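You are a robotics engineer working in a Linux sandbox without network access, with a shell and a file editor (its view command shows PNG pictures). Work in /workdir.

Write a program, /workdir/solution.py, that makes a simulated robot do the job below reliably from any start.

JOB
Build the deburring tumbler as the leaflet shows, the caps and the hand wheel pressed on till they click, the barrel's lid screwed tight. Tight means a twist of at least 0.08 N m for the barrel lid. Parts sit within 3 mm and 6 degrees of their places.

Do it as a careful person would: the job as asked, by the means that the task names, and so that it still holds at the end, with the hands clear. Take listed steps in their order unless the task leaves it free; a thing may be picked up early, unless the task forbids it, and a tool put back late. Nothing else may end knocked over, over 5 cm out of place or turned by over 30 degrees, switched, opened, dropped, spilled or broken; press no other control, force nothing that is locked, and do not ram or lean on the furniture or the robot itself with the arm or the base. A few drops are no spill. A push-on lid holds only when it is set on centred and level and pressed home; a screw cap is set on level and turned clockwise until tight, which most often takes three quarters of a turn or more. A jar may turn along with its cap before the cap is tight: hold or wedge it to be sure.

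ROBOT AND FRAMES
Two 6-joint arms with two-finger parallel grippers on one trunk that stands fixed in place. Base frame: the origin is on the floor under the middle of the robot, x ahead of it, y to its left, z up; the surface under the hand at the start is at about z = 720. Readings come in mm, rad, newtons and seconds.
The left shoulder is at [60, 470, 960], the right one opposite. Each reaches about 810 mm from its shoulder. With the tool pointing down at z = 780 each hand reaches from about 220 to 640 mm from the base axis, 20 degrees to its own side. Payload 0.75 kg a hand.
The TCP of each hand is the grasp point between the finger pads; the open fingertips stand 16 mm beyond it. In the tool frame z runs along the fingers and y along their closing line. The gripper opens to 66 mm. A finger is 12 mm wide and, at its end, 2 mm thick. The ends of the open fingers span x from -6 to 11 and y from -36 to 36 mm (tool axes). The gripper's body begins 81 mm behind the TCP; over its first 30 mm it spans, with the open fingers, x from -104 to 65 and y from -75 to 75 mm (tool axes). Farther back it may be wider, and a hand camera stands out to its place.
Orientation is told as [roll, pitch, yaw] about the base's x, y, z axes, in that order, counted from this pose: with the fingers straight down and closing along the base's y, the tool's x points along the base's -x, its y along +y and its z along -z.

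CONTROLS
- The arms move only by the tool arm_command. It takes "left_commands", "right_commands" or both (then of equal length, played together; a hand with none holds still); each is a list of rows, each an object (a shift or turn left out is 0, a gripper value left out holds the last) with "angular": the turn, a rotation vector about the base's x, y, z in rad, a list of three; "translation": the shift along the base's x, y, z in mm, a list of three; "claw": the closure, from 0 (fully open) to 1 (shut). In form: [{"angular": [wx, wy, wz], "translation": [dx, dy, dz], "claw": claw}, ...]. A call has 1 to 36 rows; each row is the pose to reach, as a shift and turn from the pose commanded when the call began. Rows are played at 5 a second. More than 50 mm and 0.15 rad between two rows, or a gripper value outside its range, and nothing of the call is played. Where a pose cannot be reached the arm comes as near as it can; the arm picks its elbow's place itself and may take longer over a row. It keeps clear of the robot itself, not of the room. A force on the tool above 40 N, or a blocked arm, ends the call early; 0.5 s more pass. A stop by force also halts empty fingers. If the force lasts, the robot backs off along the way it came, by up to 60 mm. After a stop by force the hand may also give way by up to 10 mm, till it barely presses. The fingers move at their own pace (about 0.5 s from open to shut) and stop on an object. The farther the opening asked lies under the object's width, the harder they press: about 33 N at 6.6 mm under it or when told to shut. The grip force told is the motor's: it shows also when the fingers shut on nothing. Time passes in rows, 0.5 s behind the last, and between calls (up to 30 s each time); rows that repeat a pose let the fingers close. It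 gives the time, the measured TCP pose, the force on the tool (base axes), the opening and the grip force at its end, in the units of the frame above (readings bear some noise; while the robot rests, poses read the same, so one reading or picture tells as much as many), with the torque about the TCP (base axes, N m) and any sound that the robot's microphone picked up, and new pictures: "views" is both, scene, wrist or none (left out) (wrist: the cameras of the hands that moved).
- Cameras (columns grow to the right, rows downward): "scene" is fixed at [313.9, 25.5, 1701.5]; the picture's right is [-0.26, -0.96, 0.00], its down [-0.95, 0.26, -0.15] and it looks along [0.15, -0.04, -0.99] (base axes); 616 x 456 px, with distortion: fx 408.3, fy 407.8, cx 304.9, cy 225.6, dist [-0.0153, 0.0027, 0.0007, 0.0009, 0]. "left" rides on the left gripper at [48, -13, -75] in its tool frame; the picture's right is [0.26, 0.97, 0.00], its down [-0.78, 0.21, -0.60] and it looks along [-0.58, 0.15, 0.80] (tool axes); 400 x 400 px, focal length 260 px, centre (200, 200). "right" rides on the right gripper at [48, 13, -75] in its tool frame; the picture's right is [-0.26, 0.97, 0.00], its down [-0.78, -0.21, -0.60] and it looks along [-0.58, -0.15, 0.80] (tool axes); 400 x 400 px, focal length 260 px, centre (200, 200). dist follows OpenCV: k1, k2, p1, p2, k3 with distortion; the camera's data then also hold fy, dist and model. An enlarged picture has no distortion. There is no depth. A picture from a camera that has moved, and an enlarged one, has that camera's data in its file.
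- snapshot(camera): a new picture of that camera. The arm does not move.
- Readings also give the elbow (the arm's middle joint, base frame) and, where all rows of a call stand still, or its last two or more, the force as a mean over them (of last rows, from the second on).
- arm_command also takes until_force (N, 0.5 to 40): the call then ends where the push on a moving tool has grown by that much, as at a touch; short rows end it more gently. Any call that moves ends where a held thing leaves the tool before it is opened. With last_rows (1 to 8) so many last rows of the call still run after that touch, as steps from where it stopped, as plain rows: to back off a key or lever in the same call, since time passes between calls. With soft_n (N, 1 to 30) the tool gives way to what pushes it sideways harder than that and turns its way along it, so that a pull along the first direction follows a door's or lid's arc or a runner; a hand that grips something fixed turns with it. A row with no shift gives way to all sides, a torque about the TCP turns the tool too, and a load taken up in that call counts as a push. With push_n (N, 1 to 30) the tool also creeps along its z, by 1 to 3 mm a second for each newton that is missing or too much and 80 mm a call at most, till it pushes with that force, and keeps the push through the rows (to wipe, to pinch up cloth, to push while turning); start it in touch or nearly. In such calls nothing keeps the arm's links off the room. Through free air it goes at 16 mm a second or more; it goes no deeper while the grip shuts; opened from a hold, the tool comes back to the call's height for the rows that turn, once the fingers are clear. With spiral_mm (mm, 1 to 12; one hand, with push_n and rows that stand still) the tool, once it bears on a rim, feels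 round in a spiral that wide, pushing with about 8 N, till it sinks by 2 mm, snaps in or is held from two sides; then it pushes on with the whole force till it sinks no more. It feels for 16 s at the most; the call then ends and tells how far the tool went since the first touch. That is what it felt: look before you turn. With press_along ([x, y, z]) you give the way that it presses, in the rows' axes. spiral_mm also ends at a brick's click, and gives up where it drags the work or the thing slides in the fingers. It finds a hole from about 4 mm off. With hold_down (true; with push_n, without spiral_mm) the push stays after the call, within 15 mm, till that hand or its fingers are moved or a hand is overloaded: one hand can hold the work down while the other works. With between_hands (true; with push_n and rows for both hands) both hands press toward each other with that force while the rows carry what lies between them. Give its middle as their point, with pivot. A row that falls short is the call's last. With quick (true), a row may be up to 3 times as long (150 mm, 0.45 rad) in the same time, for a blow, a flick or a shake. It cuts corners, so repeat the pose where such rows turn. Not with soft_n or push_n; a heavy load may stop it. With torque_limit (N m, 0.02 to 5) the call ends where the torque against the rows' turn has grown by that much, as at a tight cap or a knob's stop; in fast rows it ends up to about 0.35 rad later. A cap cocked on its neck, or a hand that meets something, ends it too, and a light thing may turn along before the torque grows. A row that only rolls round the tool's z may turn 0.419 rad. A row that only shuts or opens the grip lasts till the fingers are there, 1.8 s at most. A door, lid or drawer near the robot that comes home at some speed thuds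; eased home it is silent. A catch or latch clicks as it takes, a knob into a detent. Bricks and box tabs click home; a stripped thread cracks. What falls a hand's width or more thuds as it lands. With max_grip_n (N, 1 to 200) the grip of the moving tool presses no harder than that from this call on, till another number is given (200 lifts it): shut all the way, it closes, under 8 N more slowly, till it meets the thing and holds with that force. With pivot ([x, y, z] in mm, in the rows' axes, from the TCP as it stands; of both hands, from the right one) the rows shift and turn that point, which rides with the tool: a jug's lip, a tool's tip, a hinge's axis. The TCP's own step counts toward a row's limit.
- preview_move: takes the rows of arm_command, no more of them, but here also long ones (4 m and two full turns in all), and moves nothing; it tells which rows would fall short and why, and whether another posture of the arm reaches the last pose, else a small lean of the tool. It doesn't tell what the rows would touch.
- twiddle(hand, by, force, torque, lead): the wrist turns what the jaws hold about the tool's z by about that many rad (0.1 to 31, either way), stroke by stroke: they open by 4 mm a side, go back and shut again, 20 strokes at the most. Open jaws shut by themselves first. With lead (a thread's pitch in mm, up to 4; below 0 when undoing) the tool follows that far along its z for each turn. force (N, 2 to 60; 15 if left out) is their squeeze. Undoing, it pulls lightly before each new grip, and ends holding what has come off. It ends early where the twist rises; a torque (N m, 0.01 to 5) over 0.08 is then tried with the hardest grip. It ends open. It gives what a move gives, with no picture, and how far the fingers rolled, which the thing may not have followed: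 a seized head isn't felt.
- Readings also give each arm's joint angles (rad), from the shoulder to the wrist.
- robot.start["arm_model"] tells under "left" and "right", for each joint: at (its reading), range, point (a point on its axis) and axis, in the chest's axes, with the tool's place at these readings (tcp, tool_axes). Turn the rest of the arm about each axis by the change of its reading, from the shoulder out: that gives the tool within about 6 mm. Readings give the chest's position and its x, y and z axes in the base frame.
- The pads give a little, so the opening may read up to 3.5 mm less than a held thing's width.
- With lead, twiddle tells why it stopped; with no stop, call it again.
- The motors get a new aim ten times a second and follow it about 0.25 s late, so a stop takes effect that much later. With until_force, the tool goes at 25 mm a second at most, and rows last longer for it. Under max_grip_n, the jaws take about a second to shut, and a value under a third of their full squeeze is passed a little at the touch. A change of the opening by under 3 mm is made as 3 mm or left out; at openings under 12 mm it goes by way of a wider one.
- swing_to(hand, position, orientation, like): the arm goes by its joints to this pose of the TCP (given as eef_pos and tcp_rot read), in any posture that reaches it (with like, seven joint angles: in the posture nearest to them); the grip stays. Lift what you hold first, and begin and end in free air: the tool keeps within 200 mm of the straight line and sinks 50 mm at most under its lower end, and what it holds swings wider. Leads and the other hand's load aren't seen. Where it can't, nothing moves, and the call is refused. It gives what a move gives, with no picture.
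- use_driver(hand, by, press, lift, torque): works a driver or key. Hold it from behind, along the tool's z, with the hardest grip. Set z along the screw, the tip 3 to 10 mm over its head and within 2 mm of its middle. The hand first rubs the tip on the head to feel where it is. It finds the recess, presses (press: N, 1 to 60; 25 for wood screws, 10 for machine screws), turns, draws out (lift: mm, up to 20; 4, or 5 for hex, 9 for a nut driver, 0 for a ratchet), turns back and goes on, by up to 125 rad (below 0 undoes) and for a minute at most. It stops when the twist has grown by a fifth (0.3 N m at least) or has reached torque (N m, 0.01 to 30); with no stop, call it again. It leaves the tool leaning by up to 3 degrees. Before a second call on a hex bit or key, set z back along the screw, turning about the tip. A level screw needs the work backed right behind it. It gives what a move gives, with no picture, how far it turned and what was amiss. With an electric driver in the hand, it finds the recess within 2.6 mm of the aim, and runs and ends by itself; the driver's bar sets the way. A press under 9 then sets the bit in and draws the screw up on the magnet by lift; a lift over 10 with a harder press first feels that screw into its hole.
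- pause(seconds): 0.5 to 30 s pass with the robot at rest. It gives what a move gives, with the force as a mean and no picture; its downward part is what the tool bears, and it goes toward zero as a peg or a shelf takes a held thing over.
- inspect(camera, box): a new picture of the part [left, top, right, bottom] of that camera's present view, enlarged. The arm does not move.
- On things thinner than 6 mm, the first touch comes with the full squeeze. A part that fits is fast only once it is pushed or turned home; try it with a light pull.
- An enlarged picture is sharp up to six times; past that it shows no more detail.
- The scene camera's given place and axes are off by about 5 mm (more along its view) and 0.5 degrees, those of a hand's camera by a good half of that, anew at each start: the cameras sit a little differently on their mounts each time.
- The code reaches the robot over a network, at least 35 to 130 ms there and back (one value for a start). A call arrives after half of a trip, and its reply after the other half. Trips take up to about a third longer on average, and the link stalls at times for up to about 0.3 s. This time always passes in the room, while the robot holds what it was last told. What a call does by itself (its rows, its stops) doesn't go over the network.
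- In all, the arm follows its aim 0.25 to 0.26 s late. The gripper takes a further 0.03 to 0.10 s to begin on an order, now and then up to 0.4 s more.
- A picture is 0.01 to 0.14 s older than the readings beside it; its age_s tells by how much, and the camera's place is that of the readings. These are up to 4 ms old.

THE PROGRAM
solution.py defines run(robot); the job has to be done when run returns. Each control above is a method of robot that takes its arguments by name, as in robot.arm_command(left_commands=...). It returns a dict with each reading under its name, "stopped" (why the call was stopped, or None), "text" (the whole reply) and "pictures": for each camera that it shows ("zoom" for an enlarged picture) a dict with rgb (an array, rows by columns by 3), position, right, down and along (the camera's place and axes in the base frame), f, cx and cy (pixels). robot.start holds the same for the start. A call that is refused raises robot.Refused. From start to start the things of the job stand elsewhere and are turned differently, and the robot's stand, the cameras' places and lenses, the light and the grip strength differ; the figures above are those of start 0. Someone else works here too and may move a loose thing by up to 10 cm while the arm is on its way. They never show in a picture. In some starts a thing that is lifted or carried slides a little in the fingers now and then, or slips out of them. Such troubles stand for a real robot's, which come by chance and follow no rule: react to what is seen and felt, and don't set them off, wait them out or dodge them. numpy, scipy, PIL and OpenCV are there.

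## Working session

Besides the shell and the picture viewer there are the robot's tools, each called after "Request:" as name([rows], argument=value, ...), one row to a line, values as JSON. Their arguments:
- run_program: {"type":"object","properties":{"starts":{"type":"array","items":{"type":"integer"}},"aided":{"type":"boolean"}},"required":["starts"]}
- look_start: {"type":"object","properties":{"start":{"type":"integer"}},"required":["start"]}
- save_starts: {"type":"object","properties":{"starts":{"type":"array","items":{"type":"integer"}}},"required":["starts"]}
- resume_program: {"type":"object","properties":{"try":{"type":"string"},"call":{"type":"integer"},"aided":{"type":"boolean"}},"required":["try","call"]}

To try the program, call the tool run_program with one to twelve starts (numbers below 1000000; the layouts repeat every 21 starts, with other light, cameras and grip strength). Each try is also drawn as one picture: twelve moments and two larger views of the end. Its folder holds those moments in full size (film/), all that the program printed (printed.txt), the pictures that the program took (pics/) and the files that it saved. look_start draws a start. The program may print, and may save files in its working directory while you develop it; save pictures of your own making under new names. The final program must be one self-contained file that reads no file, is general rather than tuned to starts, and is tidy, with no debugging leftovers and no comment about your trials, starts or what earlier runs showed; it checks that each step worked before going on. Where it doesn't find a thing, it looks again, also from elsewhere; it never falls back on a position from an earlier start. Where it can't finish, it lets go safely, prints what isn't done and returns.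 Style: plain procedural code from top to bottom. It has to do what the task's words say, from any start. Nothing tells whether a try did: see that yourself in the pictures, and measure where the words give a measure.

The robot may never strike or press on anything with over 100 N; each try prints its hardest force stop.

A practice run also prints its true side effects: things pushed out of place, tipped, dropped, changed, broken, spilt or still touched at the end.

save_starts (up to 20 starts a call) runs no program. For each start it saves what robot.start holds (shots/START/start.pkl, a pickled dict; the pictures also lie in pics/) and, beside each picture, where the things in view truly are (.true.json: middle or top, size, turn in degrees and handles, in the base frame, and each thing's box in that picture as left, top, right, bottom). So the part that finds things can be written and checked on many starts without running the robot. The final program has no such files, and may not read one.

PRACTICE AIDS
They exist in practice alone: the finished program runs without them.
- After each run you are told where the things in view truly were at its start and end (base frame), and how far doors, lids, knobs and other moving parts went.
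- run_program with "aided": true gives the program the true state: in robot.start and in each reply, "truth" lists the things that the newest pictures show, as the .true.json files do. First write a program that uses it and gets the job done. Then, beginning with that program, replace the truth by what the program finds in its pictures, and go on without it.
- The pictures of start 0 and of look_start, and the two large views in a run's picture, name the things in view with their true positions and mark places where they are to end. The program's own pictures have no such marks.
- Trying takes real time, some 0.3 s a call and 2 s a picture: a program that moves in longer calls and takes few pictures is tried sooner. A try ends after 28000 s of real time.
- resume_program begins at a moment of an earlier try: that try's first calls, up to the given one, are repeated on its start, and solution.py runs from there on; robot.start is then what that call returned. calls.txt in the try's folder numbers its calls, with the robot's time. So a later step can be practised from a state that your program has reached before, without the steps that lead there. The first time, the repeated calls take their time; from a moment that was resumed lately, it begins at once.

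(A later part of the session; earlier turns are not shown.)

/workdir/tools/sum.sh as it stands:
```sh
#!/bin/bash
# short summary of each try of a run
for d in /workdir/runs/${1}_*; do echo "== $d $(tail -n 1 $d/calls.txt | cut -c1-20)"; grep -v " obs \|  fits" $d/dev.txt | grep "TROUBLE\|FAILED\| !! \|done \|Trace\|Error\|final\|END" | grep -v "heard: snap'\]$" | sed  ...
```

```bash
cd /workdir; cat src/g_room.py src/h_planning.py src/i_handling.py
```

```text
# ---------------------------------------------------------------- keeping clear of things

def cloud(shape):
    """Points all over a shape's surface."""
    if not hasattr(shape, "cloud"):
        points, gap = [], float(np.clip(shape.radius / 12, 3, 9))
        for body in shape.bodies:
            for a, b, c in body[ConvexHull(body).simplices]:
                count = int(max(norm(b - a), norm(c - a), norm(c - b)) / gap) + 1
                u, v = np.nonzero(np.add.outer(np.arange(count + 1), np.arange(count + 1)) <= count)
                points.append(a + np.outer(u, b - a) / count + np.outer(v, c - a) / count)
        points = np.vstack(points)
        shape.cloud = np.vstack([points[np.unique(np.round(points / gap), axis=0, return_index=True)[1]], *shape.bodies])
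    return shape.cloud


def carrier(name):
    while name is not None and name not in HANDS:
        name = S.things[name].parent
    return name


def obstacles(hand, ignore=()):
    """Shape, inverse pose and middle of everything that does not move with this hand."""
    return [(thing.shape, inverse(place(name)), middle(name)) for name, thing in S.things.items()
            if thing.shape and carrier(name) != hand and name not in ignore]


def gap_to(points, things, most=40.0):
    """How near the points come to the things, up to a limit."""
    low, high = points.min(0), points.max(0)
    for shape, back, centre in things:
        if norm(centre - np.clip(centre, low, high)) < shape.radius + most:
            near = points[((points - centre) ** 2).sum(1) < (shape.radius + max(most, 0)) ** 2]
            if len(near):
                local = apply(back, near)
                most = min([most] + [(local @ planes[:, :3].T + planes[:, 3]).max(1).min() for planes in shape.solids])
    return float(most)


def over_table(points):
    """How far the points keep above the table, or beyond its near edge."""
    local = apply(inverse(place("edge")), points)
    return np.maximum(local[:, 2], -local[:, 1] - 8).min()


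def hand_gaps(tool, width, things):
    """The room around the fingers and around the rest of the hand, in a pose of the tool."""
    fingers, body = apply(tool, cloud(finger_shape(round(width)))), apply(tool, cloud(HAND))
    return gap_to(fingers, things), min(gap_to(body, things), over_table(body))


def load_of(hand):
    return [name for name, thing in S.things.items() if thing.shape and carrier(name) == hand and name != hand
            and name != hand + " fingers"]


def travel(hand, target, claw=None, pace=30.0):
    """Goes to a pose in free air, on the lowest arc that keeps clear of everything."""
    take_aim(hand)
    arm = S.arms[hand]
    goal = joints_for(hand, target, np.zeros(6))
    points = np.vstack([cloud(HAND), cloud(finger_shape(round(arm.width))), cloud(finger_shape(66))]
                       + [apply(inverse(place(hand)) @ place(name), cloud(S.things[name].shape)) for name in load_of(hand)])
    things = obstacles(hand)

    def room(joints):
        moved = apply(forward(arm, joints + arm.offsets), points)
        return min(gap_to(moved, things, 30), over_table(moved))

    shares = np.linspace(0, 1, 25)
    onward = np.clip((shares - 0.08) / 0.84, 0, 1)
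    needed = np.minimum(22, np.minimum(room(arm.joints) + shares * 100, room(goal) + (1 - shares) * 100) - 3)
    best = None
    for lift in (0, 0.05, 0.1, 0.16, 0.24, 0.34):
        path = arm.joints + np.outer(onward if lift else shares, goal - arm.joints)
        path[:, 1] -= lift * np.sqrt(np.clip(np.minimum(shares, 1 - shares) / 0.25, 0, 1))
        short = max(need - room(joints) for joints, need in zip(path[1:-1], needed[1:-1]))
        if best is None or short < best[0]:
            best = short, path
        if short <= 0:
            break
    if best[0] > 14:
        raise Trouble(f"the {hand} arm has no free way to {np.round(target[:3, 3])}")
    follow(hand, best[1], pace, claw)


def park(hand):
    """Takes a hand out of the way, and out of the scene camera's sight of the table."""
    shoulder = S.arms[hand].shoulder
    target = pose(shoulder + [270, -40 * np.sign(shoulder[1]), 0], aimed(0, 0))
    if norm(place(hand)[:3, 3] - target[:3, 3]) > 40:
        travel(hand, target)


def gaze(hand, point, rotation, distance):
    """The tool's pose, with these axes, whose camera looks straight at the point."""
    camera = pose(rotation=rotation) @ S.things[hand + " camera"].local
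    return pose(point - camera[:3, 2] * distance - camera[:3, 3], rotation)


def easy_posture(hand, tool, reach=593.0, near=np.zeros(6)):
    """Joints for a pose well within reach, or None."""
    joints = posture(S.arms[hand], tool, near, reach, 0.005)
    return None if joints is None or abs(joints[3]) > 2.2 or joints[2] > 2.62 else joints

# ---------------------------------------------------------------- choosing a grip

PAD = np.array([3.9, 0.0, 10.0])
LYING = pose(rotation=np.c_[Z, -Y, X])
SLANT = 20 * DEG
AXIS = 77.8
BARREL = pose([43.3, 0, AXIS], turn(-Y * np.pi / 2))
LID_HOME = 86.0


def kind(name):
    return name.split()[0]


def grips(height, azimuth, tilts, width, frame=np.eye(4), cost=0.0, short=0.0, skews=(0,)):
    """Ways to hold a part, the best first: the tool's pose in the part's frame.

    The pads are at the given height, short of the part's axis by so much.  With a skew the hand comes in askew,
    and the part turns to face the fingers as they close.
    """
    result = []
    for skew in skews:
        for tilt in tilts:
            rotation = aimed(azimuth * DEG, tilt * DEG)
            tool = pose(Z * height - turn(Z * azimuth * DEG) @ X * short - rotation @ PAD, rotation)
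            result.append(SimpleNamespace(
                tool=inverse(frame) @ tool, approach=inverse(frame) @ pose(rotation=turn(Z * skew * DEG)) @ tool,
                width=width, opening=min(66, width + 14 + abs(skew) / 3), tilt=tilt,
                cost=cost + abs(tilt - tilts[0]) / 60 + abs(skew) / 8))
    return result


ROLLERS = ("drive", "idle")
ROUND = ("wheel", "barrel", "lid")
ROLLER_GRIPS = grips(0, 180, (15, 10, 5, 25, 35, 40, 45), 18, LYING) + grips(0, 0, (0, 10, -10), 18, LYING, 1) \
    + grips(0, 180, (25, 15, 35), 18, LYING, 1.5, short=18)
FITTING_GRIPS = {
    "pan": grips(18.5, 180, (10, 0, 20), 57),
    "block": grips(33, 180, (25, 20, 30), 24),
    "drive": ROLLER_GRIPS,
    "idle": ROLLER_GRIPS,
    "cap": grips(9.5, 180, (20, 15, 10, 25), 30),
    "wheel": grips(13, 180, (-25, -20, -30, -15, -35), 40),
    "barrel": grips(66, 180, (78, 74, 82, 86), 56),
    "lid": grips(9, 180, (70, 66, 74), 33, short=1.5)}
MOVING_GRIPS = {
    "pan": grips(18.5, 180, (10, 0, 20, 30, 40), 57),
    "block": grips(36, 180, (20, 10, 0, 30, 40, 50), 24) + grips(27, 90, (20, 10, 0, 30, 40, 50), 16)
    + grips(40, 180, (50, 58), 24, cost=1.5, short=3, skews=(0, 12, -12, 24, -24))
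    + grips(29, 90, (48, 55), 16, cost=1.5, short=5, skews=(0, 12, -12, 24, -24)),
    "cap": grips(9.5, 180, (10, 0, 20, 30, 40), 30) + grips(9.5, 90, (10, 0, 20, 30, 40), 22),
    "wheel": grips(13, 180, (10, 0, 20, 30, 40), 40),
    "barrel": grips(70, 180, (40, 30, 20, 50, 60, 65), 56) + grips(76, 180, (65, 60, 70), 56, cost=1.5, short=4)
    + grips(78, 180, (65, 70), 56, cost=3, short=10),
    "lid": grips(9, 180, (10, 0, 20, 30, 40), 33)}


def symmetries(hand, name, frame, rolls):
    """Turns about its axis that leave a part as it is, each with its cost.

    A round part is taken facing the arm if it stands, and from above or with one of the rolls if it lies.
    """
    if kind(name) in ROUND and abs(frame[2, 2]) > 0.7:
        facing = (bearing(hand, frame[:3, 3]) - heading(-frame[:3, 0])) * np.sign(frame[2, 2])
        options = [(turn(Z * (facing + step * 15 * DEG)), 0) for step in range(-6, 7)]
    elif kind(name) in ROUND + ROLLERS:
        options = [(turn(Z * roll * DEG) @ turn(X * flip), abs(roll) / 15)
                   for roll in rolls for flip in ((0, np.pi) if name == "idle" else (0,))]
    else:
        options = [(np.eye(3), 0), (turn(Z * np.pi), 0)]
    return [(pose(rotation=rotation), cost) for rotation, cost in options]


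def backed(tool, distance):
    return shifted(tool, -tool[:3, 2] * distance)


def strain(hand, tool):
    """How awkward it is for the arm to come to a pose and to lift from it; infinite if it cannot."""
    joints, postures = np.zeros(6), []
    for at in (backed(tool, 40), tool, shifted(tool, Z * 40)):
        joints = easy_posture(hand, at, near=joints)
        if joints is None:
            return np.inf
        postures.append(joints)
    span = norm(apply(tool, S.arms[hand].wrist) - S.arms[hand].shoulder)
    stretch = max(0, span - 560) / 30 + max(0, postures[1][1] - 1.1) * 15
    return 0.4 * abs(postures[1][3]) + np.ptp(postures, axis=0)[3] + 0.25 * abs(joints[5]) + stretch


def crowding(hand, name, tool, opening):
    """How near the hand comes to other things at a grip and on the way in; infinite if too near."""
    things = obstacles(hand, [name] + [other + part for other in HANDS for part in ("", " fingers")])
    fingers, body = np.min([hand_gaps(backed(tool, back), opening, things) for back in (0, 20, 40)], axis=0)
    return np.inf if fingers < 1 or body < 5 else 4 / fingers + 10 / body


def easiest(hand, name, frame, tool, opening, rolls=(0,)):
    """The effort of a grip on a part in the given pose, and which of the part's like sides to take."""
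    options = [(strain(hand, frame @ change @ tool) + cost, change) for change, cost in symmetries(hand, name, frame, rolls)]
    best = np.inf, None
    for effort, change in sorted(options, key=lambda option: option[0]):
        if effort < best[0]:
            effort += crowding(hand, name, frame @ change @ tool, opening)
            best = min(best, (effort, change), key=lambda option: option[0])
    return best


def choose(hands, name, start, goal, choices):
    """The best way to take a part from one pose to another with one grip, or None."""
    best = None
    for hand in hands:
        for grip in choices:
            effort, taken = easiest(hand, name, start, grip.approach, grip.opening, (0, 10, -10, 20, -20))
            effort += grip.cost
            if effort < (best.effort if best else np.inf):
                more, put = easiest(hand, name, goal, grip.tool, grip.width + 5)
                if effort + more < (best.effort if best else np.inf):
                    best = SimpleNamespace(name=name, effort=effort + more, hand=hand, grip=grip, taken=taken,
                                           goal=goal @ put, detour=False)
    return best


def free_spots(name):
    """Poses along the table's near edge with room around them, the best first."""
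    things = obstacles("", [name] + [hand + part for hand in HANDS for part in ("", " fingers")])
    abreast, spots = apply(inverse(place("edge")), place("base")[:3, 3])[0], []
    for x in range(-90, 211, 30):
        for y in (80, 60) if x < 120 else (80, 120, 160, 200):
            frame = place("edge") @ pose([abreast + x, y, 0])
            room = gap_to(apply(frame, cloud(S.things[name].shape)), things)
            if room > 12:
                spots.append((-room + abs(x) / 30, frame))
    return [frame for _, frame in sorted(spots, key=lambda spot: spot[0])]


def choose_detour(hand, name, goal):
    """The best way to put a part where the hand can take it on to its goal, or None."""
    best, found = None, 0
    for spot in free_spots(name):
        for yaw in (0, 25, -25, 50, -50) if kind(name) not in ROUND else (0,):
            stage = spot @ pose(rotation=turn(Z * yaw * DEG))
            onward = choose([hand], name, stage, goal, FITTING_GRIPS[kind(name)])
            plan = onward and choose(HANDS, name, place(name), stage, MOVING_GRIPS[kind(name)])
            if plan:
                plan.effort, plan.detour = plan.effort + onward.effort + 0.5, True
                found += 1
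                best = plan if best is None or plan.effort < best.effort else best
        if found >= 8:
            break
    return best


def choose_way(hand, names, goal):
    """A way to bring one of these parts to the goal, straight or by a detour.

    Those farthest back go first, before the growing tumbler stands in the way.
    """
    plans = []
    for name in sorted(names, key=lambda name: -apply(inverse(place("edge")), middle(name))[1]):
        plans += filter(None, [choose([hand], name, place(name), goal, FITTING_GRIPS[kind(name)])])
        if all(plan.effort > 4 for plan in plans) and kind(name) in MOVING_GRIPS:
            plans += filter(None, [choose_detour(hand, name, goal)])
        if any(plan.effort < 7 for plan in plans):
            break
    if not plans:
        raise Trouble(f"no grip takes the {kind(names[0])} to its place")
    return min(plans, key=lambda plan: plan.effort)

# ---------------------------------------------------------------- picking up and putting down

def loose_parts():
    return [name for name in PARTS if name in S.things and S.things[name].shape and name not in S.fitted
            and not carrier(name)]


def hand_view(hand):
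    view = snapshot(hand)
    observe(view, hand + " fingers")
    return view


def check_table(view):
    """Makes sure that the picture shows no bare wood where a thing should stand; it tells of each spot once."""
    view.place = place(view.camera + " camera")
    for name in ["base"] + loose_parts():
        inside = outline(view, S.things[name].shape, place(name))
        scale = view.focal / norm(middle(name) - view.place[:3, 3])
        bare = likeness(view, "wood")[grown(1 - inside, 4 * scale) == 0]
        if len(bare) < 60 * scale ** 2 or bare.sum() < min(0.9 * len(bare), 1000 * scale ** 2) \
                or any(norm(spot - middle(name)) < 8 for spot in S.doubted):
            continue
        share = observe(view, name)
        if share is not None and share < 0.35:
            S.doubted.append(middle(name))
            raise Trouble(f"the {name} is no longer where it was")


def pushes(name, *sizes):
    """Upsets of a part that lies on something: for each size, a shift (mm) and a turn (degrees)."""
    upright = kind(name) in ROUND and abs(place(name)[2, 2]) > 0.7
    return [stirred(name, spread([shift, shift, 0], [0, 0, 0 if upright else angle])) for shift, angle in sizes]


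def aim_at(hand, name):
    """Looks at a part before the fingers; it may have been pushed a little."""
    view = hand_view(hand)
    if not seen(view, name, 0.45, pushes(name, (1.5, 2), (6, 7))):
        raise Trouble(f"the {name} is not where it was")
    return view


def grasp(plan):
    """Shuts the fingers on a part, after a last look at it."""
    name, hand, grip = plan.name, plan.hand, plan.grip
    relabel(name, plan.taken)
    travel(hand, backed(place(name) @ grip.approach, 40), claw=0.0)
    check_table(aim_at(hand, name))
    check_table(scene_view(apply(place("base"), WORK_AREA)))
    set_claw(hand, grip.opening)
    move(hand, backed(place(name) @ grip.approach, 28))
    move(hand, place(name) @ grip.approach, 10)
    trim(hand, place(name) @ grip.approach)
    view = hand_view(hand)
    if not seen(view, name, 0.3) or norm(difference(place(name) @ grip.approach, place(hand))[:3]) > 4:
        move(hand, backed(place(hand), 40))
        raise Trouble(f"the {name} is not between the fingers")
    plan.origin = place(name) @ grip.approach @ inverse(grip.tool)
    shut(hand, grip.width)
    hold(hand, name, grip)


def take(plan):
    say("==== take", plan.name, plan.hand, plan.grip.tilt, plan.grip.width, round(plan.effort, 1), inbase(plan.name))
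    if plan.hand != S.busy:
        park(S.busy)
        S.busy = plan.hand
    grasp(plan)
    S.carried[plan.hand] = plan
    move(plan.hand, shifted(place(plan.hand), Z * 30))
    check_hold(plan.name, hand_view(plan.hand))


def hold(hand, name, grip):
    """The part now rides in the hand, centred and squared by the fingers."""
    adopt(name, hand)
    thing, ideal = S.things[name], inverse(grip.tool)
    spot = apply(grip.tool, PAD)
    rotation = turn(Y * turn_vector(thing.local[:3, :3] @ ideal[:3, :3].T)[1]) @ ideal[:3, :3]
    thing.local = pose(apply(thing.local, spot) * [1, 0, 1] - rotation @ spot, rotation)
    about_pads = lever(thing.local, PAD)
    rows = np.zeros((6, len(S.covariance)))
    rows[:, thing.slot] = np.linalg.inv(about_pads) @ np.diag([1, 0, 1, 0, 1, 0]) @ about_pads
    rewrite(name, rows)
    shake(name, spread([0.4, 0.2, 0.4], [0.4, 0.7, 0.4]))


def shaken(name, sigma, slide=np.zeros(6)):
    """The covariance of a held part's move about the pads, by this much in the tool's axes."""
    root = np.linalg.solve(lever(S.things[name].local, PAD), np.c_[np.diag(sigma), slide])
    return root @ root.T


def shake(name, sigma):
    S.covariance[S.things[name].slot, S.things[name].slot] += shaken(name, sigma)


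def check_hold(name, view):
    """Looks at a held part, which may have slid in the fingers.  Tells whether it found it."""
    hand = carrier(name)
    if S.arms[hand].width < 5:
        raise Trouble(f"the {name} has slipped out of the fingers")
    down = np.r_[place(hand)[2, :3] * [1, 0, 1], 0, 0, 0]
    found = seen(view, name, 0.5, [shaken(name, spread([shift, 0.1, shift], [0.2, swing, 0.2]), down * slide)
                                   for shift, slide, swing in ((0.4, 1.5, 1.5), (1.5, 3, 4), (2, 6, 15))])
    say("hold", name, found, fmt(difference(S.things[name].local, inverse(S.carried[hand].grip.tool))))
    return found


def tool_for(name, goal):
    """The pose of the hand that brings its part to the goal."""
    return goal @ inverse(S.things[name].local)


def let_go(name, parent, opening):
    """Opens the fingers and backs away."""
    hand = carrier(name)
    relax(hand)
    set_claw(hand, opening)
    adopt(name, parent)
    S.carried.pop(hand, None)
    move(hand, backed(place(hand), 35))


def put_down(name, spot):
    """Sets a held part down at a pose, and looks at it."""
    hand = carrier(name)
    travel(hand, shifted(tool_for(name, spot), Z * 25))
    view = hand_view(hand)
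    check_hold(name, view)
    check_table(view)
    goal = tool_for(name, spot)
    move(hand, shifted(goal, Z * 4), 10)
    trim(hand, shifted(goal, Z * 4), 2.0)
    move(hand, shifted(goal, Z * -1), 3)
    press(hand, [shifted(goal, Z * -2)], -2 * Z, place(name)[:3, 3])
    let_go(name, "table", S.carried[hand].grip.opening)
    put(name, "table", pose(np.r_[place(name)[:2, 3], spot[2, 3]], spot[:3, :3]), spread([0.5, 0.5, 0.03], 0.03))
    aim_at(hand, name)


def fetch(hand, names, goal):
    """Takes one of the parts with a grip that reaches the goal, moving it nearer first if need be."""
    plan = choose_way(hand, names, goal)
    if plan.detour:
        take(plan)
        put_down(plan.name, plan.goal)
        plan = choose([hand], plan.name, place(plan.name), goal, FITTING_GRIPS[kind(plan.name)])
        if plan is None:
            raise Trouble(f"no grip takes the {kind(names[0])} to its place")
    take(plan)
    return plan


def view_from(hand, point, azimuth, spin, distance):
    """Takes a hand to where its camera looks at the point.  Tells whether there is such a pose."""
    for tilt in np.arange(0, 0.8, 0.1):
        tool = gaze(hand, point, aimed(bearing(hand, point) + azimuth, tilt, spin), distance)
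        if easy_posture(hand, tool, 580) is not None and min(hand_gaps(tool, 66, obstacles(hand))) > 25:
            travel(hand, tool, claw=0.0)
            return True
    return False


def calibrate(hand):
    """Learns the arm's and its camera's errors from several views of the base."""
    good = 0
    for azimuth, spin, distance in ((0, 0, 270), (0.5, 0, 215), (-0.5, 0, 215), (0, 0.3, 200)):
        if view_from(hand, apply(place("base"), [0, 0, 20]), azimuth, spin, distance):
            view = hand_view(hand)
            if not good:
                balance_colours(view)
            good += seen(view, "base")
    if good < 2:
        raise Trouble(f"the {hand} camera does not see the base where it was")
    S.calibrated.add(hand)
```

```bash
cd /workdir; cat src/j_fitting.py
```

```text
# ---------------------------------------------------------------- fitting parts
# A part is lowered leaning and a little beside its place, so that one edge dips in.  It is then slid along till
# that edge meets its wall, where the rest follows.  Shifts, leans (degrees) and forces are in the base's axes.

def posed(name, goal, shift, lean=(0, 0)):
    """The tool's pose that holds a part so far from its goal, with its top leaning toward x and y."""
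    rotation = turn(np.array([-lean[1], lean[0], 0]) * DEG)
    return tool_for(name, place("base") @ pose(goal[:3, 3] + shift, rotation @ goal[:3, :3]))


def offset(name, goal):
    return (inverse(place("base")) @ place(name))[:3, 3] - goal[:3, 3]


def hover(name, goal, shift, lean, way=Z):
    """Brings a held part to just before its place, and looks at both."""
    hand, S.sounds = carrier(name), []
    travel(hand, posed(name, goal, shift + way * 22, lean))
    move(hand, posed(name, goal, shift + way * 3, lean))
    view = hand_view(hand)
    stir("base", spread([0.2, 0.2, 0], [0, 0, 0.1]))
    if not seen(view, "base", 0.3):
        check_table(scene_view(apply(place("base"), WORK_AREA)))
    if not check_hold(name, view):
        raise Trouble(f"the {name} has slipped in the fingers")
    trim(hand, posed(name, goal, shift, lean), 1.2)
    say("hover", offset(name, goal))


def guide(name, goal, shift, lean=(0, 0), force=(0, 0, 0)):
    """Leads a held part on while pushing it.  Gives how far it then is from its goal."""
    press(carrier(name), [posed(name, goal, shift, lean)], place("base")[:3, :3] @ force, place(name)[:3, 3])
    say("guide", shift, force, "->", offset(name, goal), place("base")[:3, :3].T @ S.readings[carrier(name) + "_contact_force"])
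    return offset(name, goal)


def sink(name, goal):
    """Sinks the pan or a block into its hollow.  Tells whether it went in."""
    side = 1 if goal[1, 3] > 5 else -1
    lean, sweep = (np.array([-2, 2.5 * side]), 4.0) if name == "pan" else (np.array([-6, 4.5 * side]), 2.3)
    hover(name, goal, np.array([sweep, -2.5 * side, 15]), lean)
    guide(name, goal, [sweep, -2.5 * side, 9], lean)
    guide(name, goal, [sweep, -2.5 * side, 8], lean, [0, 0, -3])
    guide(name, goal, [-sweep, 1.5 * side, 7], lean, [-1, 2.5 * side, -3.5])
    if guide(name, goal, [-sweep / 2, side, 3], lean / 2, [0, side, -3.5])[2] > 7:
        return False
    return guide(name, goal, [0, 0, -1], force=[0, 0, -5])[2] < 3.5


def lay_roller(name, goal):
    lean = np.array([-7, 0])
    hover(name, goal, np.array([4.0, 0, 25]), lean)
    guide(name, goal, [4, 0, 12], lean)
    guide(name, goal, [-2.5, 0, 11], lean)
    guide(name, goal, [-2, 0, 1])
    return guide(name, goal, [0, 0, -1], force=[0, 0, -3])[2] < 2.5


def poise(name, goal, shift, lean, above=0.0):
    """Brings a held part to an exact pose, by way of one a little higher."""
    guide(name, goal, np.array(shift) + Z * above, lean)
    trim(carrier(name), posed(name, goal, shift, lean), 0.8)
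    say("poise", offset(name, goal))


def heard(sound):
    return any(sound in line for line in S.sounds)


def click_cap(name, goal):
    side = np.sign(goal[1, 3])
    lean = np.array([0, 14 * side])
    hover(name, goal, np.array([0, 3.0 * side, 16]), lean)
    poise(name, goal, [0, 3 * side, 9.3], lean, 2)
    poise(name, goal, [0, -1.8 * side, 9.3], lean, 0.5)
    if guide(name, goal, [0, -2 * side, 6], lean * -0.15)[2] > 8.5 or guide(name, goal, [0, -side, 3])[2] > 7:
        return False
    poise(name, goal, [0, 0, 3.5], (0, 0))
    for force in range(3, 34, 3):
        guide(name, goal, [0, 0, -1 - force / 10], force=[0, 0, -force])
        if heard("snap"):
            return True
        if norm(S.readings["right_contact_force"]) > 35:
            return False
    return False


def look(hand, *names):
    view = hand_view(hand)
    return all([seen(view, name, 0.4) for name in names])


def brace_roller():
    """The left hand grips the drive roller, far from the wheel."""
    spot, things, options = apply(place("base"), [-30, -21, 47.3]), obstacles("left", ["drive"]), []
    for spin in (90, -90):
        for tilt in range(30, 61, 5):
            rotation = place("base")[:3, :3] @ aimed(90 * DEG, tilt * DEG, spin * DEG)
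            tool = pose(spot - rotation @ PAD, rotation)
            fingers, body = hand_gaps(tool, 28, things)
            if fingers > 0.5 and body > 8:
                options.append((strain("left", tool) + tilt / 30, spin, tool))
    effort, _, tool = min(options, key=lambda option: option[:2], default=(np.inf, 0, None))
    if effort == np.inf:
        raise Trouble("the left hand cannot get at the drive roller")
    local = inverse(place("base")) @ tool
    travel("left", backed(tool, 45), claw=1 - 28 / 66)
    look("left", "base", "drive")
    move("left", backed(place("base") @ local, 14))
    look("left", "base", "drive")
    trim("left", backed(place("base") @ local, 14))
    move("left", place("base") @ local, 5)
    trim("left", place("base") @ local)
    shut("left", 18)
    relax("left")


def push_together(forces, points, rests):
    """Each hand pushes with its force, and makes up for how far it has drifted across the roller."""
    aims, axes = {}, place("base")[:3, :3]
    for hand, force, point, rest, across in zip(HANDS, forces, points, rests, ([0, 0.5, 0], [0, 0.5, 0.5])):
        arm = S.arms[hand]
        drift = axes @ (axes.T @ difference(place(hand), rest)[:3] * across)
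        arm.wish = joints_for(hand, shifted(forward(arm, arm.wish + arm.offsets) @ S.things[hand].local, -drift), arm.wish)
        arm.bias = bias_for(arm, axes @ force, point)
        aims[hand] = at_rest(arm, arm.wish) + arm.bias
    count = int(max(abs(aims[hand] - S.arms[hand].aim).max() for hand in HANDS) / 0.008) + 2
    return command({hand: np.linspace(S.arms[hand].aim, aims[hand], count + 1)[1:] for hand in HANDS})


def push_wheel(name, goal):
    lean = np.array([-10, 0])
    hover(name, goal, np.array([17, 0, 1.5]), lean, X)
    guide(name, goal, [11.5, 0, 1.5], lean)
    guide(name, goal, [9, 0, -0.5], lean)
    guide(name, goal, [6, 0, -0.5])
    if guide(name, goal, [1.5, 0, 0], force=[-1.5, 0, 0])[0] > 6:
        return False
    relax("right")
    brace_roller()
    points, rests = (apply(place("left"), PAD), place(name)[:3, 3]), [place(hand) for hand in HANDS]
    wishes, snapped = [S.arms[hand].wish for hand in HANDS], False
    for force in range(2, 32, 2):
        side = min(force, 10.5)
        down = min(3 + force / 2 + 0.7 * (force - side), 23)
        reply = push_together(([side, 0, -down], [-force, 0, -1]), points, rests)
        snapped = heard("snap")
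        R = place("base")[:3, :3]
        say(force, down, offset(name, goal), R.T @ difference(place("left"), rests[0])[:3],
            R.T @ S.readings["right_contact_force"], R.T @ S.readings["left_contact_force"])
        if snapped or reply["stopped"] or norm(offset(name, goal)) > 7 \
                or max(norm(reply[hand + "_contact_force"]) for hand in HANDS) > 35:
            break
    for hand, wish in zip(HANDS, wishes):
        S.arms[hand].wish = wish
    push_together(np.zeros((2, 3)), points, [place(hand) for hand in HANDS])
    relax("left")
    set_claw("left", 28)
    move("left", backed(place("left"), 45))
    park("left")
    return snapped


def swivelled(goal, point, angle):
    """The barrel's pose with its neck raised by an angle about a point on it."""
    return pose(apply(goal, point), turn(Y * angle)) @ pose(-apply(goal, point)) @ goal


def lay_barrel(name, goal):
    """The barrel comes down bottom first, then swivels in the fingers till it lies flat."""
    heel, pads = [-23, 0, 0], apply(inverse(S.things[name].local), PAD)
    hover(name, swivelled(goal, heel, SLANT), np.array([0, 0, 7]), (0, 0))
    guide(name, swivelled(goal, heel, SLANT), [0, 0, 0])
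    rotation = place("right")[:3, :3]
    way = [pose(apply(place("base") @ swivelled(goal, heel, angle), pads) - rotation @ PAD, rotation)
           for angle in np.linspace(SLANT, 0, 4)[1:]]
    for part in (way[:2], way[2:]):
        press("right", part, -2 * Z, apply(place("right"), PAD))
        say("swivel", apply(inverse(place("base")) @ place("right"), PAD) - apply(goal, pads), S.readings["right_contact_force"])
    press("right", [shifted(way[-1], -Z)], -5 * Z, apply(place("right"), PAD))
    miss = apply(inverse(place("base")) @ place("right"), PAD) - apply(goal, pads)
    say("swivel", miss, S.readings["right_contact_force"])
    settle(name, "right", inverse(place("right")) @ place("base") @ shifted(goal, X * miss[0]), spread([0.5, 0.5, 1.5], 1))
    return miss[2] < 3



# ---------------------------------------------------------------- the lid
# The left hand holds the lid still, and the right hand turns the barrel into it, stroke by stroke.

def roll_pose(roll):
    """The right hand at the barrel, rolled about the barrel's axis."""
    return backed(place("base") @ pose([10, 0, AXIS], turn(X * roll * DEG)) @ grips(0, 180, (18,), 56)[0].tool, 1.0)


def roll_hand(start, end):
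    follow("right", straight("right", S.arms["right"].wish, [roll_pose(roll) for roll in np.linspace(start, end, 5)]), 12)


def grip_barrel():
    """The right hand takes hold of the barrel on the rollers, and centres it between their flanges."""
    travel("right", backed(roll_pose(0), 45), claw=0.0)
    stir("barrel", spread(0.7, 0.5))
    look("right", "base", "barrel")
    move("right", roll_pose(0), 8)
    trim("right", roll_pose(0), 0.7)
    shut("right", 56)
    adopt("barrel", "right")
    shake("barrel", spread([0.3, 1, 0.5], [1, 0.3, 1]))
    look("right", "barrel")
    say("grip", offset("barrel", BARREL))
    centred = pose(place("base")[:3, :3] @ -offset("barrel", BARREL)) @ place("right")
    press("right", [centred], np.zeros(3), centred[:3, 3])
    say("seat", offset("barrel", BARREL))


def set_lid(name, goal):
    """Hooks the lid's near edge over the neck, and pushes the lid on."""
    way = goal[:3, 0]
    look("left", "barrel", name)
    mouth = pose(apply(inverse(place("base")) @ place("barrel"), [0, 0, 98]), goal[:3, :3])
    say("mouth", mouth[:3, 3])
    leaning = pose(mouth[:3, 3], turn(np.cross(way, X) * 10 * DEG) @ goal[:3, :3])
    poise(name, leaning, 2.5 * way - 5 * X, (0, 0))
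    guide(name, leaning, 2.5 * way + 3 * X, force=X)
    guide(name, leaning, -1.5 * way + 3 * X, force=2 * X - 3 * way)
    guide(name, mouth, -0.5 * way + 7 * X, force=3 * X)
    if guide(name, mouth, 7 * X, force=3 * X)[0] > 3.5:
        return True
    guide(name, mouth, -8 * X)
    return False


def lid_height():
    """How far the lid's rim is from the barrel's bottom, as the left camera sees it."""
    loosen("barrel", spread([0.1, 0.1, 0.5], [0.1, 0.1, 0]))
    if not seen(snapshot("left"), "barrel"):
        raise Trouble("the barrel is not in line with the lid")
    return -S.things["barrel"].local[2, 3]


def tighten(name, goal):
    """Turns the barrel till the lid is drawn home and the twist rises.  Tells whether it came to that."""
    settle("barrel", name, pose([0, 0, -92]), spread([0.3, 0.3, 1.5], [0.5, 0.5, 0]))
    rolls, heights, twists = np.linspace(22, -22, 4), [], []
    for stroke in range(36):
        set_claw("right", 64)
        heights.append(lid_height())
        home = heights[-1] < LID_HOME + 1.5
        say("height", heights[-1], offset("barrel", BARREL))
        if home and stroke > 1 and heights[-2] - heights[-1] < 0.1:
            return True
        if stroke > 7 and heights[-8] - heights[-1] < 0.5:
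            return False
        press("left", [posed(name, goal, X * (LID_HOME - heights[-1]) - 0.5 * Z)], np.zeros(3), place(name)[:3, 3])
        roll_hand(rolls[-1] if stroke else 0, rolls[0])
        shut("right", 56, 14)
        twists.append([])
        for start, end in zip(rolls, rolls[1:]):
            roll_hand(start, end)
            twists[-1].append(place("base")[:3, 0] @ S.readings["right_wrist_torque"])
            say("twist", twists[-1][-1], place("base")[:3, 0] @ S.readings["left_wrist_torque"], S.readings["right_grip_force"])
            free = np.median([earlier[len(twists[-1]) - 1] for earlier in twists[:-1]]) if stroke else 0.25
            if home and twists[-1][-1] > free + 0.2:
                return True
    return False


def screw_lid(name, goal):
    way = goal[:3, 0]
    hover(name, goal, -20 * X + 2 * way, (0, 0), way)
    grip_barrel()
    if not any(set_lid(name, goal) for _ in range(3)):
        let_go("barrel", "base", 66)
        park("right")
        return False
    return finish_lid(name, goal)


def finish_lid(name, goal):
    S.carried.pop("left", None)
    tight = tighten(name, goal)
    set_claw("right", 66)
    height = lid_height()
    say("final height", height)
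    move("right", backed(place("right"), 45))
    settle("barrel", "base", BARREL, spread([0.5, 0.5, 1.5], [0.7, 0.7, 0]))
    set_claw("left", 50)
    settle(name, "barrel", pose([0, 0, height], turn(-Z * 45 * DEG)), spread([0.2, 0.2, 0.3], [0.3, 0.3, 0]))
    move("left", backed(place("left"), 45))
    park("left")
    return tight and height < LID_HOME + 1.2
```

```bash
cd /workdir; cat src/k_finding.py src/l_job.py
```

```text
# ---------------------------------------------------------------- finding things

ON_SIDE, ON_END, OVERTURNED = turn(Y * np.pi / 2), turn(X * np.pi / 2), turn(X * np.pi)
# For each kind of part: its colour, the area that shows it, and the ways it may lie (height, axes, least like turn).
KINDS = {
    "barrel": ("yellow", (1200, 9000), [(0, np.eye(3), 0), (28, LYING[:3, :3], 360)]),
    "pan": ("pale", (3000, 9500), [(0, np.eye(3), 180)]),
    "drive": ("red", (700, 2600), [(20, LYING[:3, :3], 360)]),
    "idle": ("grey", (1100, 3600), [(20, LYING[:3, :3], 180)]),
    "wheel": ("black", (600, 2200), [(0, np.eye(3), 0), (18, OVERTURNED, 0)]),
    "lid": ("black", (400, 1600), [(0, np.eye(3), 0)]),
    "cap": ("orange", (180, 2200), [(0, np.eye(3), 180)]),
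    "block": ("pale", (90, 2600), [(0, np.eye(3), 180), (8, ON_SIDE, 360), (12, ON_END, 360)])}
PARTS = ["barrel", "pan", "drive", "idle", "wheel", "lid"] + [f"{part} {n}" for part in ("cap", "block") for n in range(1, 5)]
WORK_AREA = corners([-400, -190, 0], [330, 200, 0])


def on_table(position, rotation):
    """A pose relative to the table, from a position and axes in the robot's frame."""
    return inverse(place("table")) @ pose(position, rotation)


def outline(view, shape, where):
    mask = np.zeros(view.image.shape[:2], np.uint8)
    for body in shape.bodies:
        points = apply(where, body)
        if apply(inverse(view.place), points)[:, 2].min() > 5:
            cv2.fillConvexPoly(mask, cv2.convexHull(np.round(project(view, points) * 8).astype(np.int32)), 1, shift=3)
    return mask


def grown(mask, pixels):
    return cv2.dilate(mask, cv2.getStructuringElement(cv2.MORPH_ELLIPSE, (2 * int(pixels) + 1,) * 2))


def patches(view, mask, height):
    """The outline and the area of each patch of a mask, laid on a level over the table."""
    result = []
    for contour in cv2.findContours(mask.astype(np.uint8), cv2.RETR_EXTERNAL, cv2.CHAIN_APPROX_SIMPLE)[0]:
        if len(contour) > 3:
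            points = on_level(view, contour[:, 0], place("table")[2, 3] + height)[:, :2].astype(np.float32)
            result.append((points, cv2.contourArea(points)))
    return sorted(result, key=lambda patch: -patch[1])


def balance_colours(view):
    """Judges a camera's colour cast by the wood around the base."""
    spots = np.array([[x, y, 0] for x in range(-260, 261, 10) for y in range(-160, 161, 10) if abs(x) > 110 or abs(y) > 80])
    view.place = place(view.camera + " camera")
    pixels = project(view, apply(place("base"), spots))
    colours = lookup(cv2.blur(view.image, (3, 3)), pixels[in_frame(view, pixels)][None])[0] + 1
    colours = colours[colours[:, 1] > 0.6 * np.median(colours[:, 1])]
    factors = (WOOD / np.median(colours / colours[:, 1:2], axis=0)).astype(np.float32)
    S.balance[view.camera] = S.balance[view.camera] * factors
    view.image, view.maps = view.image * factors, {}


def scene_view(points=None):
    """A picture from the scene camera: all of its view, or the part that holds the points."""
    view = snapshot("scene") if points is None else close_up("scene", points)
    view.place = place("scene camera")
    return view


def find_base():
    """The base is the blue patch of its size; a yellow arrow marks its far end."""
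    view = scene_view()
    red, _, blue = cv2.split(cv2.GaussianBlur(view.image, (0, 0), 1.0) + 4)
    bluish = (blue - red) / (blue + red)
    for points, _ in patches(view, bluish > np.median(bluish) + 0.2, 20):
        centre, (length, width), angle = cv2.minAreaRect(points)
        if abs(max(length, width) - 180) > 22 or abs(min(length, width) - 116) > 20:
            continue
        frame = on_table([*centre, place("table")[2, 3]], turn(Z * (angle + 90 * (width > length)) * DEG))
        settle("base", "table", frame, spread([6, 6, 0.03], [0.03, 0.03, 3]), BASE)
        balance_colours(view)
        view = scene_view(apply(place("base"), corners([-110, -80, 0], [110, 80, 20])))
        if (observe(view, "base") or 0) < 0.4:
            return False
        view.place = place("scene camera")
        arrows = project(view, apply(place("base"), [[[66, -43, 20], [-66, 43, 20]]]))
        ahead, behind = lookup(cv2.blur(likeness(view, "yellow"), (9, 9)), arrows)[0]
        if behind > ahead:
            relabel("base", pose(rotation=turn(Z * np.pi)))
        return True
    return False


def sides(points):
    """Start, direction and length of the straight sides of a patch, which lies to their left."""
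    ends = cv2.approxPolyDP(points, 7, True)[::int(np.sign(cv2.contourArea(points, True))), 0].astype(float)
    ends = np.c_[ends, np.full(len(ends), place("table")[2, 3])]
    return [(a, unit(b - a), norm(b - a)) for a, b in zip(ends, np.roll(ends, -1, axis=0))]


def find_surroundings():
    """Finds the table's edge before the left arm, and the leaflet that stands behind the base."""
    view = scene_view()
    wood = cv2.morphologyEx((likeness(view, "wood") > 0.5).astype(np.uint8), cv2.MORPH_OPEN, np.ones((3, 3)))
    table = cv2.convexHull(patches(view, wood, 0)[0][0])
    inward = place("base")[:3, 3] - S.arms["left"].shoulder
    start, along, _ = max(sides(table), key=lambda side: side[2] * (np.cross(Z, side[1]) @ inward))
    settle("edge", "table", on_table(start, turn(Z * heading(along))), np.zeros(6))
    fronts = []
    for points, area in patches(view, likeness(view, "pale") > 0.5, 0):
        for start, along, length in sides(points) if area > 12000 else ():
            before = start + along * length / 2 - np.cross(Z, along) * 12
            if 250 < length < 460 and lookup(wood, project(view, before[None, None]))[0, 0] \
                    and cv2.pointPolygonTest(table, tuple(before[:2] + 24 * np.cross(Z, along)[:2]), False) > 0:
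                fronts.append((norm(before - place("base")[:3, 3]), start, along, length))
    if fronts:
        _, start, along, length = min(fronts, key=lambda front: front[0])
        settle("leaflet", "table", on_table(start + along * max(length / 2, 202), turn(Z * heading(along))), np.zeros(6), LEAFLET)
    return bool(fronts)


def agreement(view, part, where, blockers):
    """How well a part's outline holds its colour, and nothing but that."""
    shape, tint = SHAPES[part], KINDS[part][0]
    colour = likeness(view, tint) if part != "drive" else np.maximum(likeness(view, tint), likeness(view, "grey"))
    inside = outline(view, shape, where)
    around = grown(inside, 3 * view.focal / norm(where[:3, 3] - view.place[:3, 3]) + 1) - inside
    clear = sum((outline(view, *blocker) for blocker in blockers), 0 * inside) == 0
    return float(colour[(inside > 0) & clear].sum() / (((inside > 0) & clear).sum() + 1)
                 - colour[(around > 0) & clear].sum() / (((around > 0) & clear).sum() + 1))


def fit_part(view, part, spot, direction, blockers):
    """The score and the pose of the likeliest way in which a part lies at a spot."""
    shape, best = SHAPES[part], (0.0, None)
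    pixel = project(view, spot)
    for height, rotation, period in KINDS[part][2]:
        step = 180 if shape.radius > 55 else 15
        for yaw in direction + np.arange(0, max(period, 1), step) * DEG:
            frame = pose([0, 0, place("table")[2, 3] + height], turn(Z * yaw) @ rotation)
            centre = apply(frame, shape.middle if part != "drive" else 0 * X)
            frame = shifted(frame, on_level(view, pixel, centre[2]) - centre)
            errors = lever(pose(apply(frame, shape.middle)), frame[:3, 3]) * spread([4, 4, 0.1], [0.1, 0.1, 6 if period else 0.1])
            change, _, share, _ = match(view, shape, frame, errors @ errors.T, blockers)
            frame = nudged(frame, change)
            best = max(best, (share + agreement(view, part, frame, blockers), frame), key=lambda option: option[0])
        if best[0] > 1.55:
            break
    return best


def find_parts(names, overview):
    """Finds loose parts in a picture of the table.  Gives the names of those that it did not find."""
    for name in names:
        if name in S.things:
            S.things[name].shape, S.things[name].parent = None, "table"
    camera = overview.camera
    overview.place = place(camera + " camera")
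    missing = []
    for part, (tint, (least, most), _) in KINDS.items():
        wanted = [name for name in names if kind(name) == part]
        blockers = [(thing.shape, place(name)) for name, thing in S.things.items() if thing.shape and name not in ("rest", camera)]
        taken = grown(sum(outline(overview, *blocker) for blocker in blockers), 2)
        mask = cv2.morphologyEx(((likeness(overview, tint) > 0.4) & (taken == 0)).astype(np.uint8), cv2.MORPH_CLOSE, np.ones((3, 3)))
        found = []
        for points, area in patches(overview, mask, 20) if wanted else ():
            centre, (length, width), angle = cv2.minAreaRect(points)
            spot = np.r_[centre, place("table")[2, 3] + 20]
            if least < area < most and max(length, width) < 2.3 * SHAPES[part].radius + 10 and apply(inverse(place("edge")), spot)[1] > 0:
                reach = SHAPES[part].radius + 10
                view = scene_view(spot + corners([-reach, -reach, 0], [reach, reach, 0])) if camera == "scene" else overview
                near = [blocker for blocker in blockers if norm(apply(blocker[1], blocker[0].middle) - spot) < blocker[0].radius + 3 * reach]
                found.append((*fit_part(view, part, spot, (angle + 90 * (width > length)) * DEG, near), view))
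                say(part, apply(inverse(place("base")), spot), round(area), found[-1][0])
        found = sorted((option for option in found if option[0] > 1.0), key=lambda option: -option[0])
        for name, (_, frame, view) in zip(wanted, found):
            loose = spread([4, 4, 0.3 if part in ROLLERS else 0.03], [0.03, 0.03, 4 * (part not in ROUND or abs(frame[2, 2]) < 0.7)])
            put(name, "table", frame, loose)
            observe(view, name)
        missing += wanted[len(found):]
    return missing


def put(name, parent, where, sigma):
    """Takes a part to be at a pose; its errors are given in the robot's axes."""
    settle(name, parent, inverse(place(parent)) @ where, np.zeros(6))
    S.things[name].shape = SHAPES[kind(name)]
    stir(name, sigma)

# ---------------------------------------------------------------- the job

def step(part, goal, fit, opening, way=Z, hand="right", coming=None):
    """A step of the leaflet: the part's place on the base, how it is fitted, and the pose in which it comes."""
    return SimpleNamespace(part=part, goal=goal, fit=fit, opening=opening, way=way, hand=hand, coming=coming)


LID = pose(BARREL[:3, 3] - LID_HOME * X, turn(X * 45 * DEG) @ BARREL[:3, :3])
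STEPS = [
    step("pan", pose([0, 0, 10]), sink, 66),
    *[step("block", pose([x, y, 10]), sink, 30) for x, y in SOCKETS[::-1]],
    step("drive", shifted(LYING, [0, -21, 47.4]), lay_roller, 26),
    step("idle", shifted(LYING, [0, 21, 47.4]), lay_roller, 26),
    *[step("cap", pose([x, y, 47]), click_cap, 36) for x, y in SOCKETS],
    step("wheel", pose([91, -21, 47.3], turn(X * np.pi) @ LYING[:3, :3]), push_wheel, 54, X),
    step("barrel", BARREL, lay_barrel, 66, coming=swivelled(BARREL, [0, 0, 66], SLANT)),
    step("lid", LID, screw_lid, 50, -X, "left", shifted(LID, [-10, 0, 4]))]


def steps_left():
    return [todo for todo in STEPS if not any(todo is done for done in S.fitted.values())]


def misfit(name, goal):
    """How far a part is from its place, as a share of what is allowed."""
    now = inverse(place("base")) @ place(name)
    angle = angle_between(now[:3, 2], goal[:3, 2])
    if name == "idle":
        angle = min(angle, np.pi - angle)
    elif kind(name) not in ROUND + ROLLERS:
        angle = max(angle, abs(wrap(heading(now[:3, 0]) - heading(goal[:3, 0]), np.pi)))
    centre = S.things[name].shape.middle
    return max(norm(apply(now, centre) - apply(goal, centre)) / 3, angle / (6 * DEG))


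def in_place(view, name):
    """Whether a picture shows a fitted part at its place; None if it does not show the part."""
    share = observe(view, name, 0.4, [stirred(name, spread(size, 1.5 * size)) for size in (1, 3)])
    say("in place", name, share, round(misfit(name, S.fitted[name].goal), 2), inbase(name))
    return None if share is None or 0.25 < share < 0.4 else share >= 0.4 and misfit(name, S.fitted[name].goal) < 0.8


def fix_in_place(name):
    """A part that is seen to be seated is where its seat holds it."""
    if kind(name) not in ("barrel", "lid"):
        settle(name, "base", S.fitted[name].goal, spread([0.4, 0.4, 0.5], 0.5))


def do_step(todo):
    names = [name for name in loose_parts() if kind(name) == todo.part]
    if not names:
        raise Trouble(f"no {todo.part} is to be seen")
    plan = fetch(todo.hand, names, place("base") @ (todo.goal if todo.coming is None else todo.coming))
    name, hand = plan.name, plan.hand
    goal = inverse(place("base")) @ plan.goal if todo.coming is None else todo.goal
    for _ in range(3):
        if todo.fit(name, goal):
            break
        say("FIT FAILED", name)
        if hand not in S.carried:
            raise Trouble(f"the {name} is not fast")
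        relax(hand)
        move(hand, shifted(place(hand), place("base")[:3, :3] @ todo.way * 15))
    else:
        raise Trouble(f"the {name} does not go into its place")
    S.fitted[name] = todo
    if carrier(name):
        let_go(name, "base", todo.opening)
        view = hand_view(hand)
        observe(view, "base")
        if not in_place(view, name):
            raise Trouble(f"the {name} is not seen at its place")
        fix_in_place(name)
    say("done", name, true(name))


def free_hand(hand):
    """Puts back what a hand carries, lets go of anything else, and parks the hand."""
    arm, plan = S.arms[hand], S.carried.get(hand)
    relax(hand)
    if plan and arm.width > 5:
        try:
            move(hand, shifted(backed(place(hand), 8), Z * 15))
            put_down(plan.name, plan.origin)
        except (Trouble, S.robot.Refused) as trouble:
            print("Could not put the part back:", trouble)
    S.carried.pop(hand, None)
    if arm.width < 60:
        set_claw(hand, arm.width + 10)
    for name in load_of(hand):
        adopt(name, "base")
    if min(hand_gaps(place(hand), arm.width, obstacles(hand))) < 10:
        move(hand, backed(place(hand), 35))
    park(hand)


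def survey():
    """Finds the base and the loose parts afresh, and checks what has been fitted."""
    if "base" in S.things:
        stir("base", spread([0.7, 0.7, 0], [0, 0, 0.4]))
        view = scene_view(apply(place("base"), corners([-110, -60, 0], [110, 60, 60])))
    if not ("base" in S.things and seen(view, "base", 0.35)):
        if not find_base():
            raise Trouble("the base is not to be seen")
        view = scene_view(apply(place("base"), corners([-110, -60, 0], [110, 60, 60])))
    if "leaflet" not in S.things and not find_surroundings():
        raise Trouble("the leaflet is not to be seen")
    for name in list(S.fitted):
        if in_place(view, name) is False:
            del S.fitted[name]
        else:
            fix_in_place(name)
    lost = [name for name in PARTS if name not in S.fitted and not still_there(name)]
    lost = lost and find_parts(lost, scene_view(apply(place("base"), WORK_AREA)))
    if "rest" not in S.things and not set(ROLLERS) & set(lost):
        centre = (place("drive")[:3, 3] + place("idle")[:3, 3]) / 2
        settle("rest", "table", pose(centre * [1, 1, 0], turn(Z * heading(place("drive")[:3, 2]))), np.zeros(6), REST)
    for hand in HANDS:
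        if hand not in S.calibrated:
            calibrate(hand)
            park(hand)
            find_surroundings()
    for hand, x, y in (("left", -190, -60), ("right", 170, -60), ("right", 170, 90), ("right", -60, 60), ("left", 0, -120)):
        if lost and view_from(hand, apply(place("base"), [x, y, 0]), 0, 0, 260):
            lost = find_parts(lost, hand_view(hand))
            park(hand)
    say("survey", lost, [(name, inbase(name)) for name in loose_parts()])


def still_there(name):
    """Whether the scene camera shows a loose part where it was thought to be."""
    if name not in S.things or not S.things[name].shape:
        return False
    view = scene_view(apply(place(name), np.vstack(S.things[name].shape.bodies)))
    if S.things[name].parent == "base":
        return seen(view, name, 0.4, [stirred(name, spread(size, 1.5 * size)) for size in (0.5, 3)])
    return seen(view, name, 0.5, pushes(name, (1.5, 2))) and agreement(view, kind(name), place(name), in_the_way(view, name)) > 0.3


def run(robot):
    set_up(robot)
    setbacks = []
    while len(setbacks) < 30 and setbacks.count(len(steps_left())) < 6:
        try:
            for hand in HANDS:
                free_hand(hand)
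            survey()
            if not steps_left():
                break
            for todo in steps_left():
                do_step(todo)
        except (Trouble, robot.Refused) as trouble:
            print("Trouble:", trouble)
            say("TROUBLE", trouble)
        setbacks.append(len(steps_left()))
    else:
        for hand in HANDS:
            try:
                free_hand(hand)
            except (Trouble, robot.Refused) as trouble:
                print("Trouble:", trouble)
    print("Not done:", ", ".join(todo.part for todo in steps_left()) or "nothing")
```

```bash
cd /workdir; ls runs | tail -n 12; W=200 tools/sum.sh 036 30
```

```text
034_start0
034_start6
035_start0
035_start3
035_start6
035_start9
036_start0
036_start1
036_start3
036_start4
036_start6
036_start9
== /workdir/runs/036_start0 928 1259.0 s arm_com
[80] TROUBLE the pan is not seen at its place
[345] FIT FAILED cap 2
[373] FIT FAILED cap 2
[437] TROUBLE the cap 1 is not seen at its place
[471] done drive [ 10.6 -17.7  42. ] yaw 144.0 tilt 84 
[552] FIT FAILED wheel
[563] FIT FAILED wheel
[573] FIT FAILED wheel
[575] TROUBLE the wheel does not go into its place
[613] FIT FAILED wheel
[630] TROUBLE the left fingers stopped at 0.0 mm, not at about 18
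[656] TROUBLE the drive is not where it was
[693] TROUBLE the drive is not seen at its place
[745] TROUBLE the drive is not seen at its place
[764] TROUBLE no grip takes the block to its place
[788] TROUBLE no grip takes the block to its place
[811] TROUBLE no grip takes the block to its place
[834] TROUBLE no grip takes the block to its place
[857] TROUBLE no grip takes the block to its place
[880] TROUBLE no grip takes the block to its place
[903] TROUBLE no grip takes the block to its place
[926] TROUBLE no grip takes the block to its place
[928] END 129.695506742
== /workdir/runs/036_start1 212 169.4 s arm_comm
[64] TROUBLE the pan is not where it was
[124] TROUBLE the pan is not seen at its place
[142] TROUBLE no grip takes the pan to its place
[159] TROUBLE no grip takes the pan to its place
[176] TROUBLE no grip takes the pan to its place
[193] TROUBLE no grip takes the pan to its place
[210] TROUBLE no grip takes the pan to its place
[212] END 35.756914129
== /workdir/runs/036_start3 635 840.0 s arm_comm
[76] TROUBLE the pan is not seen at its place
[484] done wheel [ 99.  -21.2  47. ] yaw -45.0 tilt 90 
[510] done barrel [-4.2  0.  77. ] yaw 135.0 tilt 90 
[588] FIT FAILED lid
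[591] TROUBLE row 6 steps farther than a row can; nothing moved
[608] TROUBLE no grip takes the barrel to its place
[614] TROUBLE no grip takes the barrel to its place
[619] TROUBLE no grip takes the barrel to its place
[624] TROUBLE no grip takes the barrel to its place
[629] TROUBLE no grip takes the barrel to its place
[634] TROUBLE no grip takes the barrel to its place
[636] END 63.426314962
== /workdir/runs/036_start4 797 988.4 s arm_comm
[54] TROUBLE the block 4 is no longer where it was
[82]    !! stopped in row 4 (right hand): the held thing left the tool; the commanded pose is now the measured one ['stopped in row 4 (right hand): the held thing left the tool; the commanded pose is 
[82] TROUBLE the right arm did not get there: stopped in row 4 (right hand): the held thing left the tool; the commanded pose is now the measured one
[129] TROUBLE the pan is not seen at its place
[158] TROUBLE the base is no longer where it was
[198] TROUBLE the barrel is no longer where it was
[480] TROUBLE the cap 2 is not seen at its place
[532] TROUBLE the cap 3 is not seen at its place
[664] done wheel [ 98.3 -21.9  47. ] yaw -45.0 tilt 90 
[705]    !! stopped in row 7 (right hand): the held thing left the tool; the commanded pose is now the measured one ['heard: thud, thud', 'stopped in row 7 (right hand): the held thing left the tool; 
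[705] TROUBLE the right arm did not get there: stopped in row 7 (right hand): the held thing left the tool; the commanded pose is now the measured one
[727] TROUBLE no barrel is to be seen
[744] TROUBLE no barrel is to be seen
[761] TROUBLE no barrel is to be seen
[778] TROUBLE no barrel is to be seen
[795] TROUBLE no barrel is to be seen
[797] END 62.273913638
== /workdir/runs/036_start6 980 1257.8 s arm_com
[72] FIT FAILED pan
[129] FIT FAILED block 1
[140] FIT FAILED block 1
[270] FIT FAILED block 2
[284] FIT FAILED block 2
[287] TROUBLE row 5 steps farther than a row can; nothing moved
[419] TROUBLE the cap 4 is not seen at its place
[494] TROUBLE the cap 2 is not seen at its place
[638] done wheel [ 98.3 -20.5  47. ] yaw 136.0 tilt 90 
[685] done barrel [-5.7  0.  77. ] yaw -45.0 tilt 90 
[852] final height 84.51344928757673
[856] done lid [-48.1   0.   77. ] yaw 134.0 tilt 93 
[862] TROUBLE no grip takes the drive to its place
[881] TROUBLE no grip takes the drive to its place
[893] TROUBLE no grip takes the drive to its place
[912] TROUBLE no grip takes the drive to its place
[924] TROUBLE no grip takes the drive to its place
[943] TROUBLE no grip takes the drive to its place
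[961] TROUBLE no grip takes the drive to its place
[979] TROUBLE no grip takes the drive to its place
[981] END 75.938088485
== /workdir/runs/036_start9 758 1017.6 s inspect
[89] TROUBLE the block 2 is no longer where it was
[216] TROUBLE the base is no longer where it was
[551] done wheel [ 98.3 -20.5  47. ] yaw 135.0 tilt 90 
[596] done barrel [-6.4 -0.7 77. ] yaw -45.0 tilt 90 
[749] final height 85.21132869874222
[753] done lid [-50.9   0.   77. ] yaw 135.0 tilt 90 
[758] END 53.309253793
```

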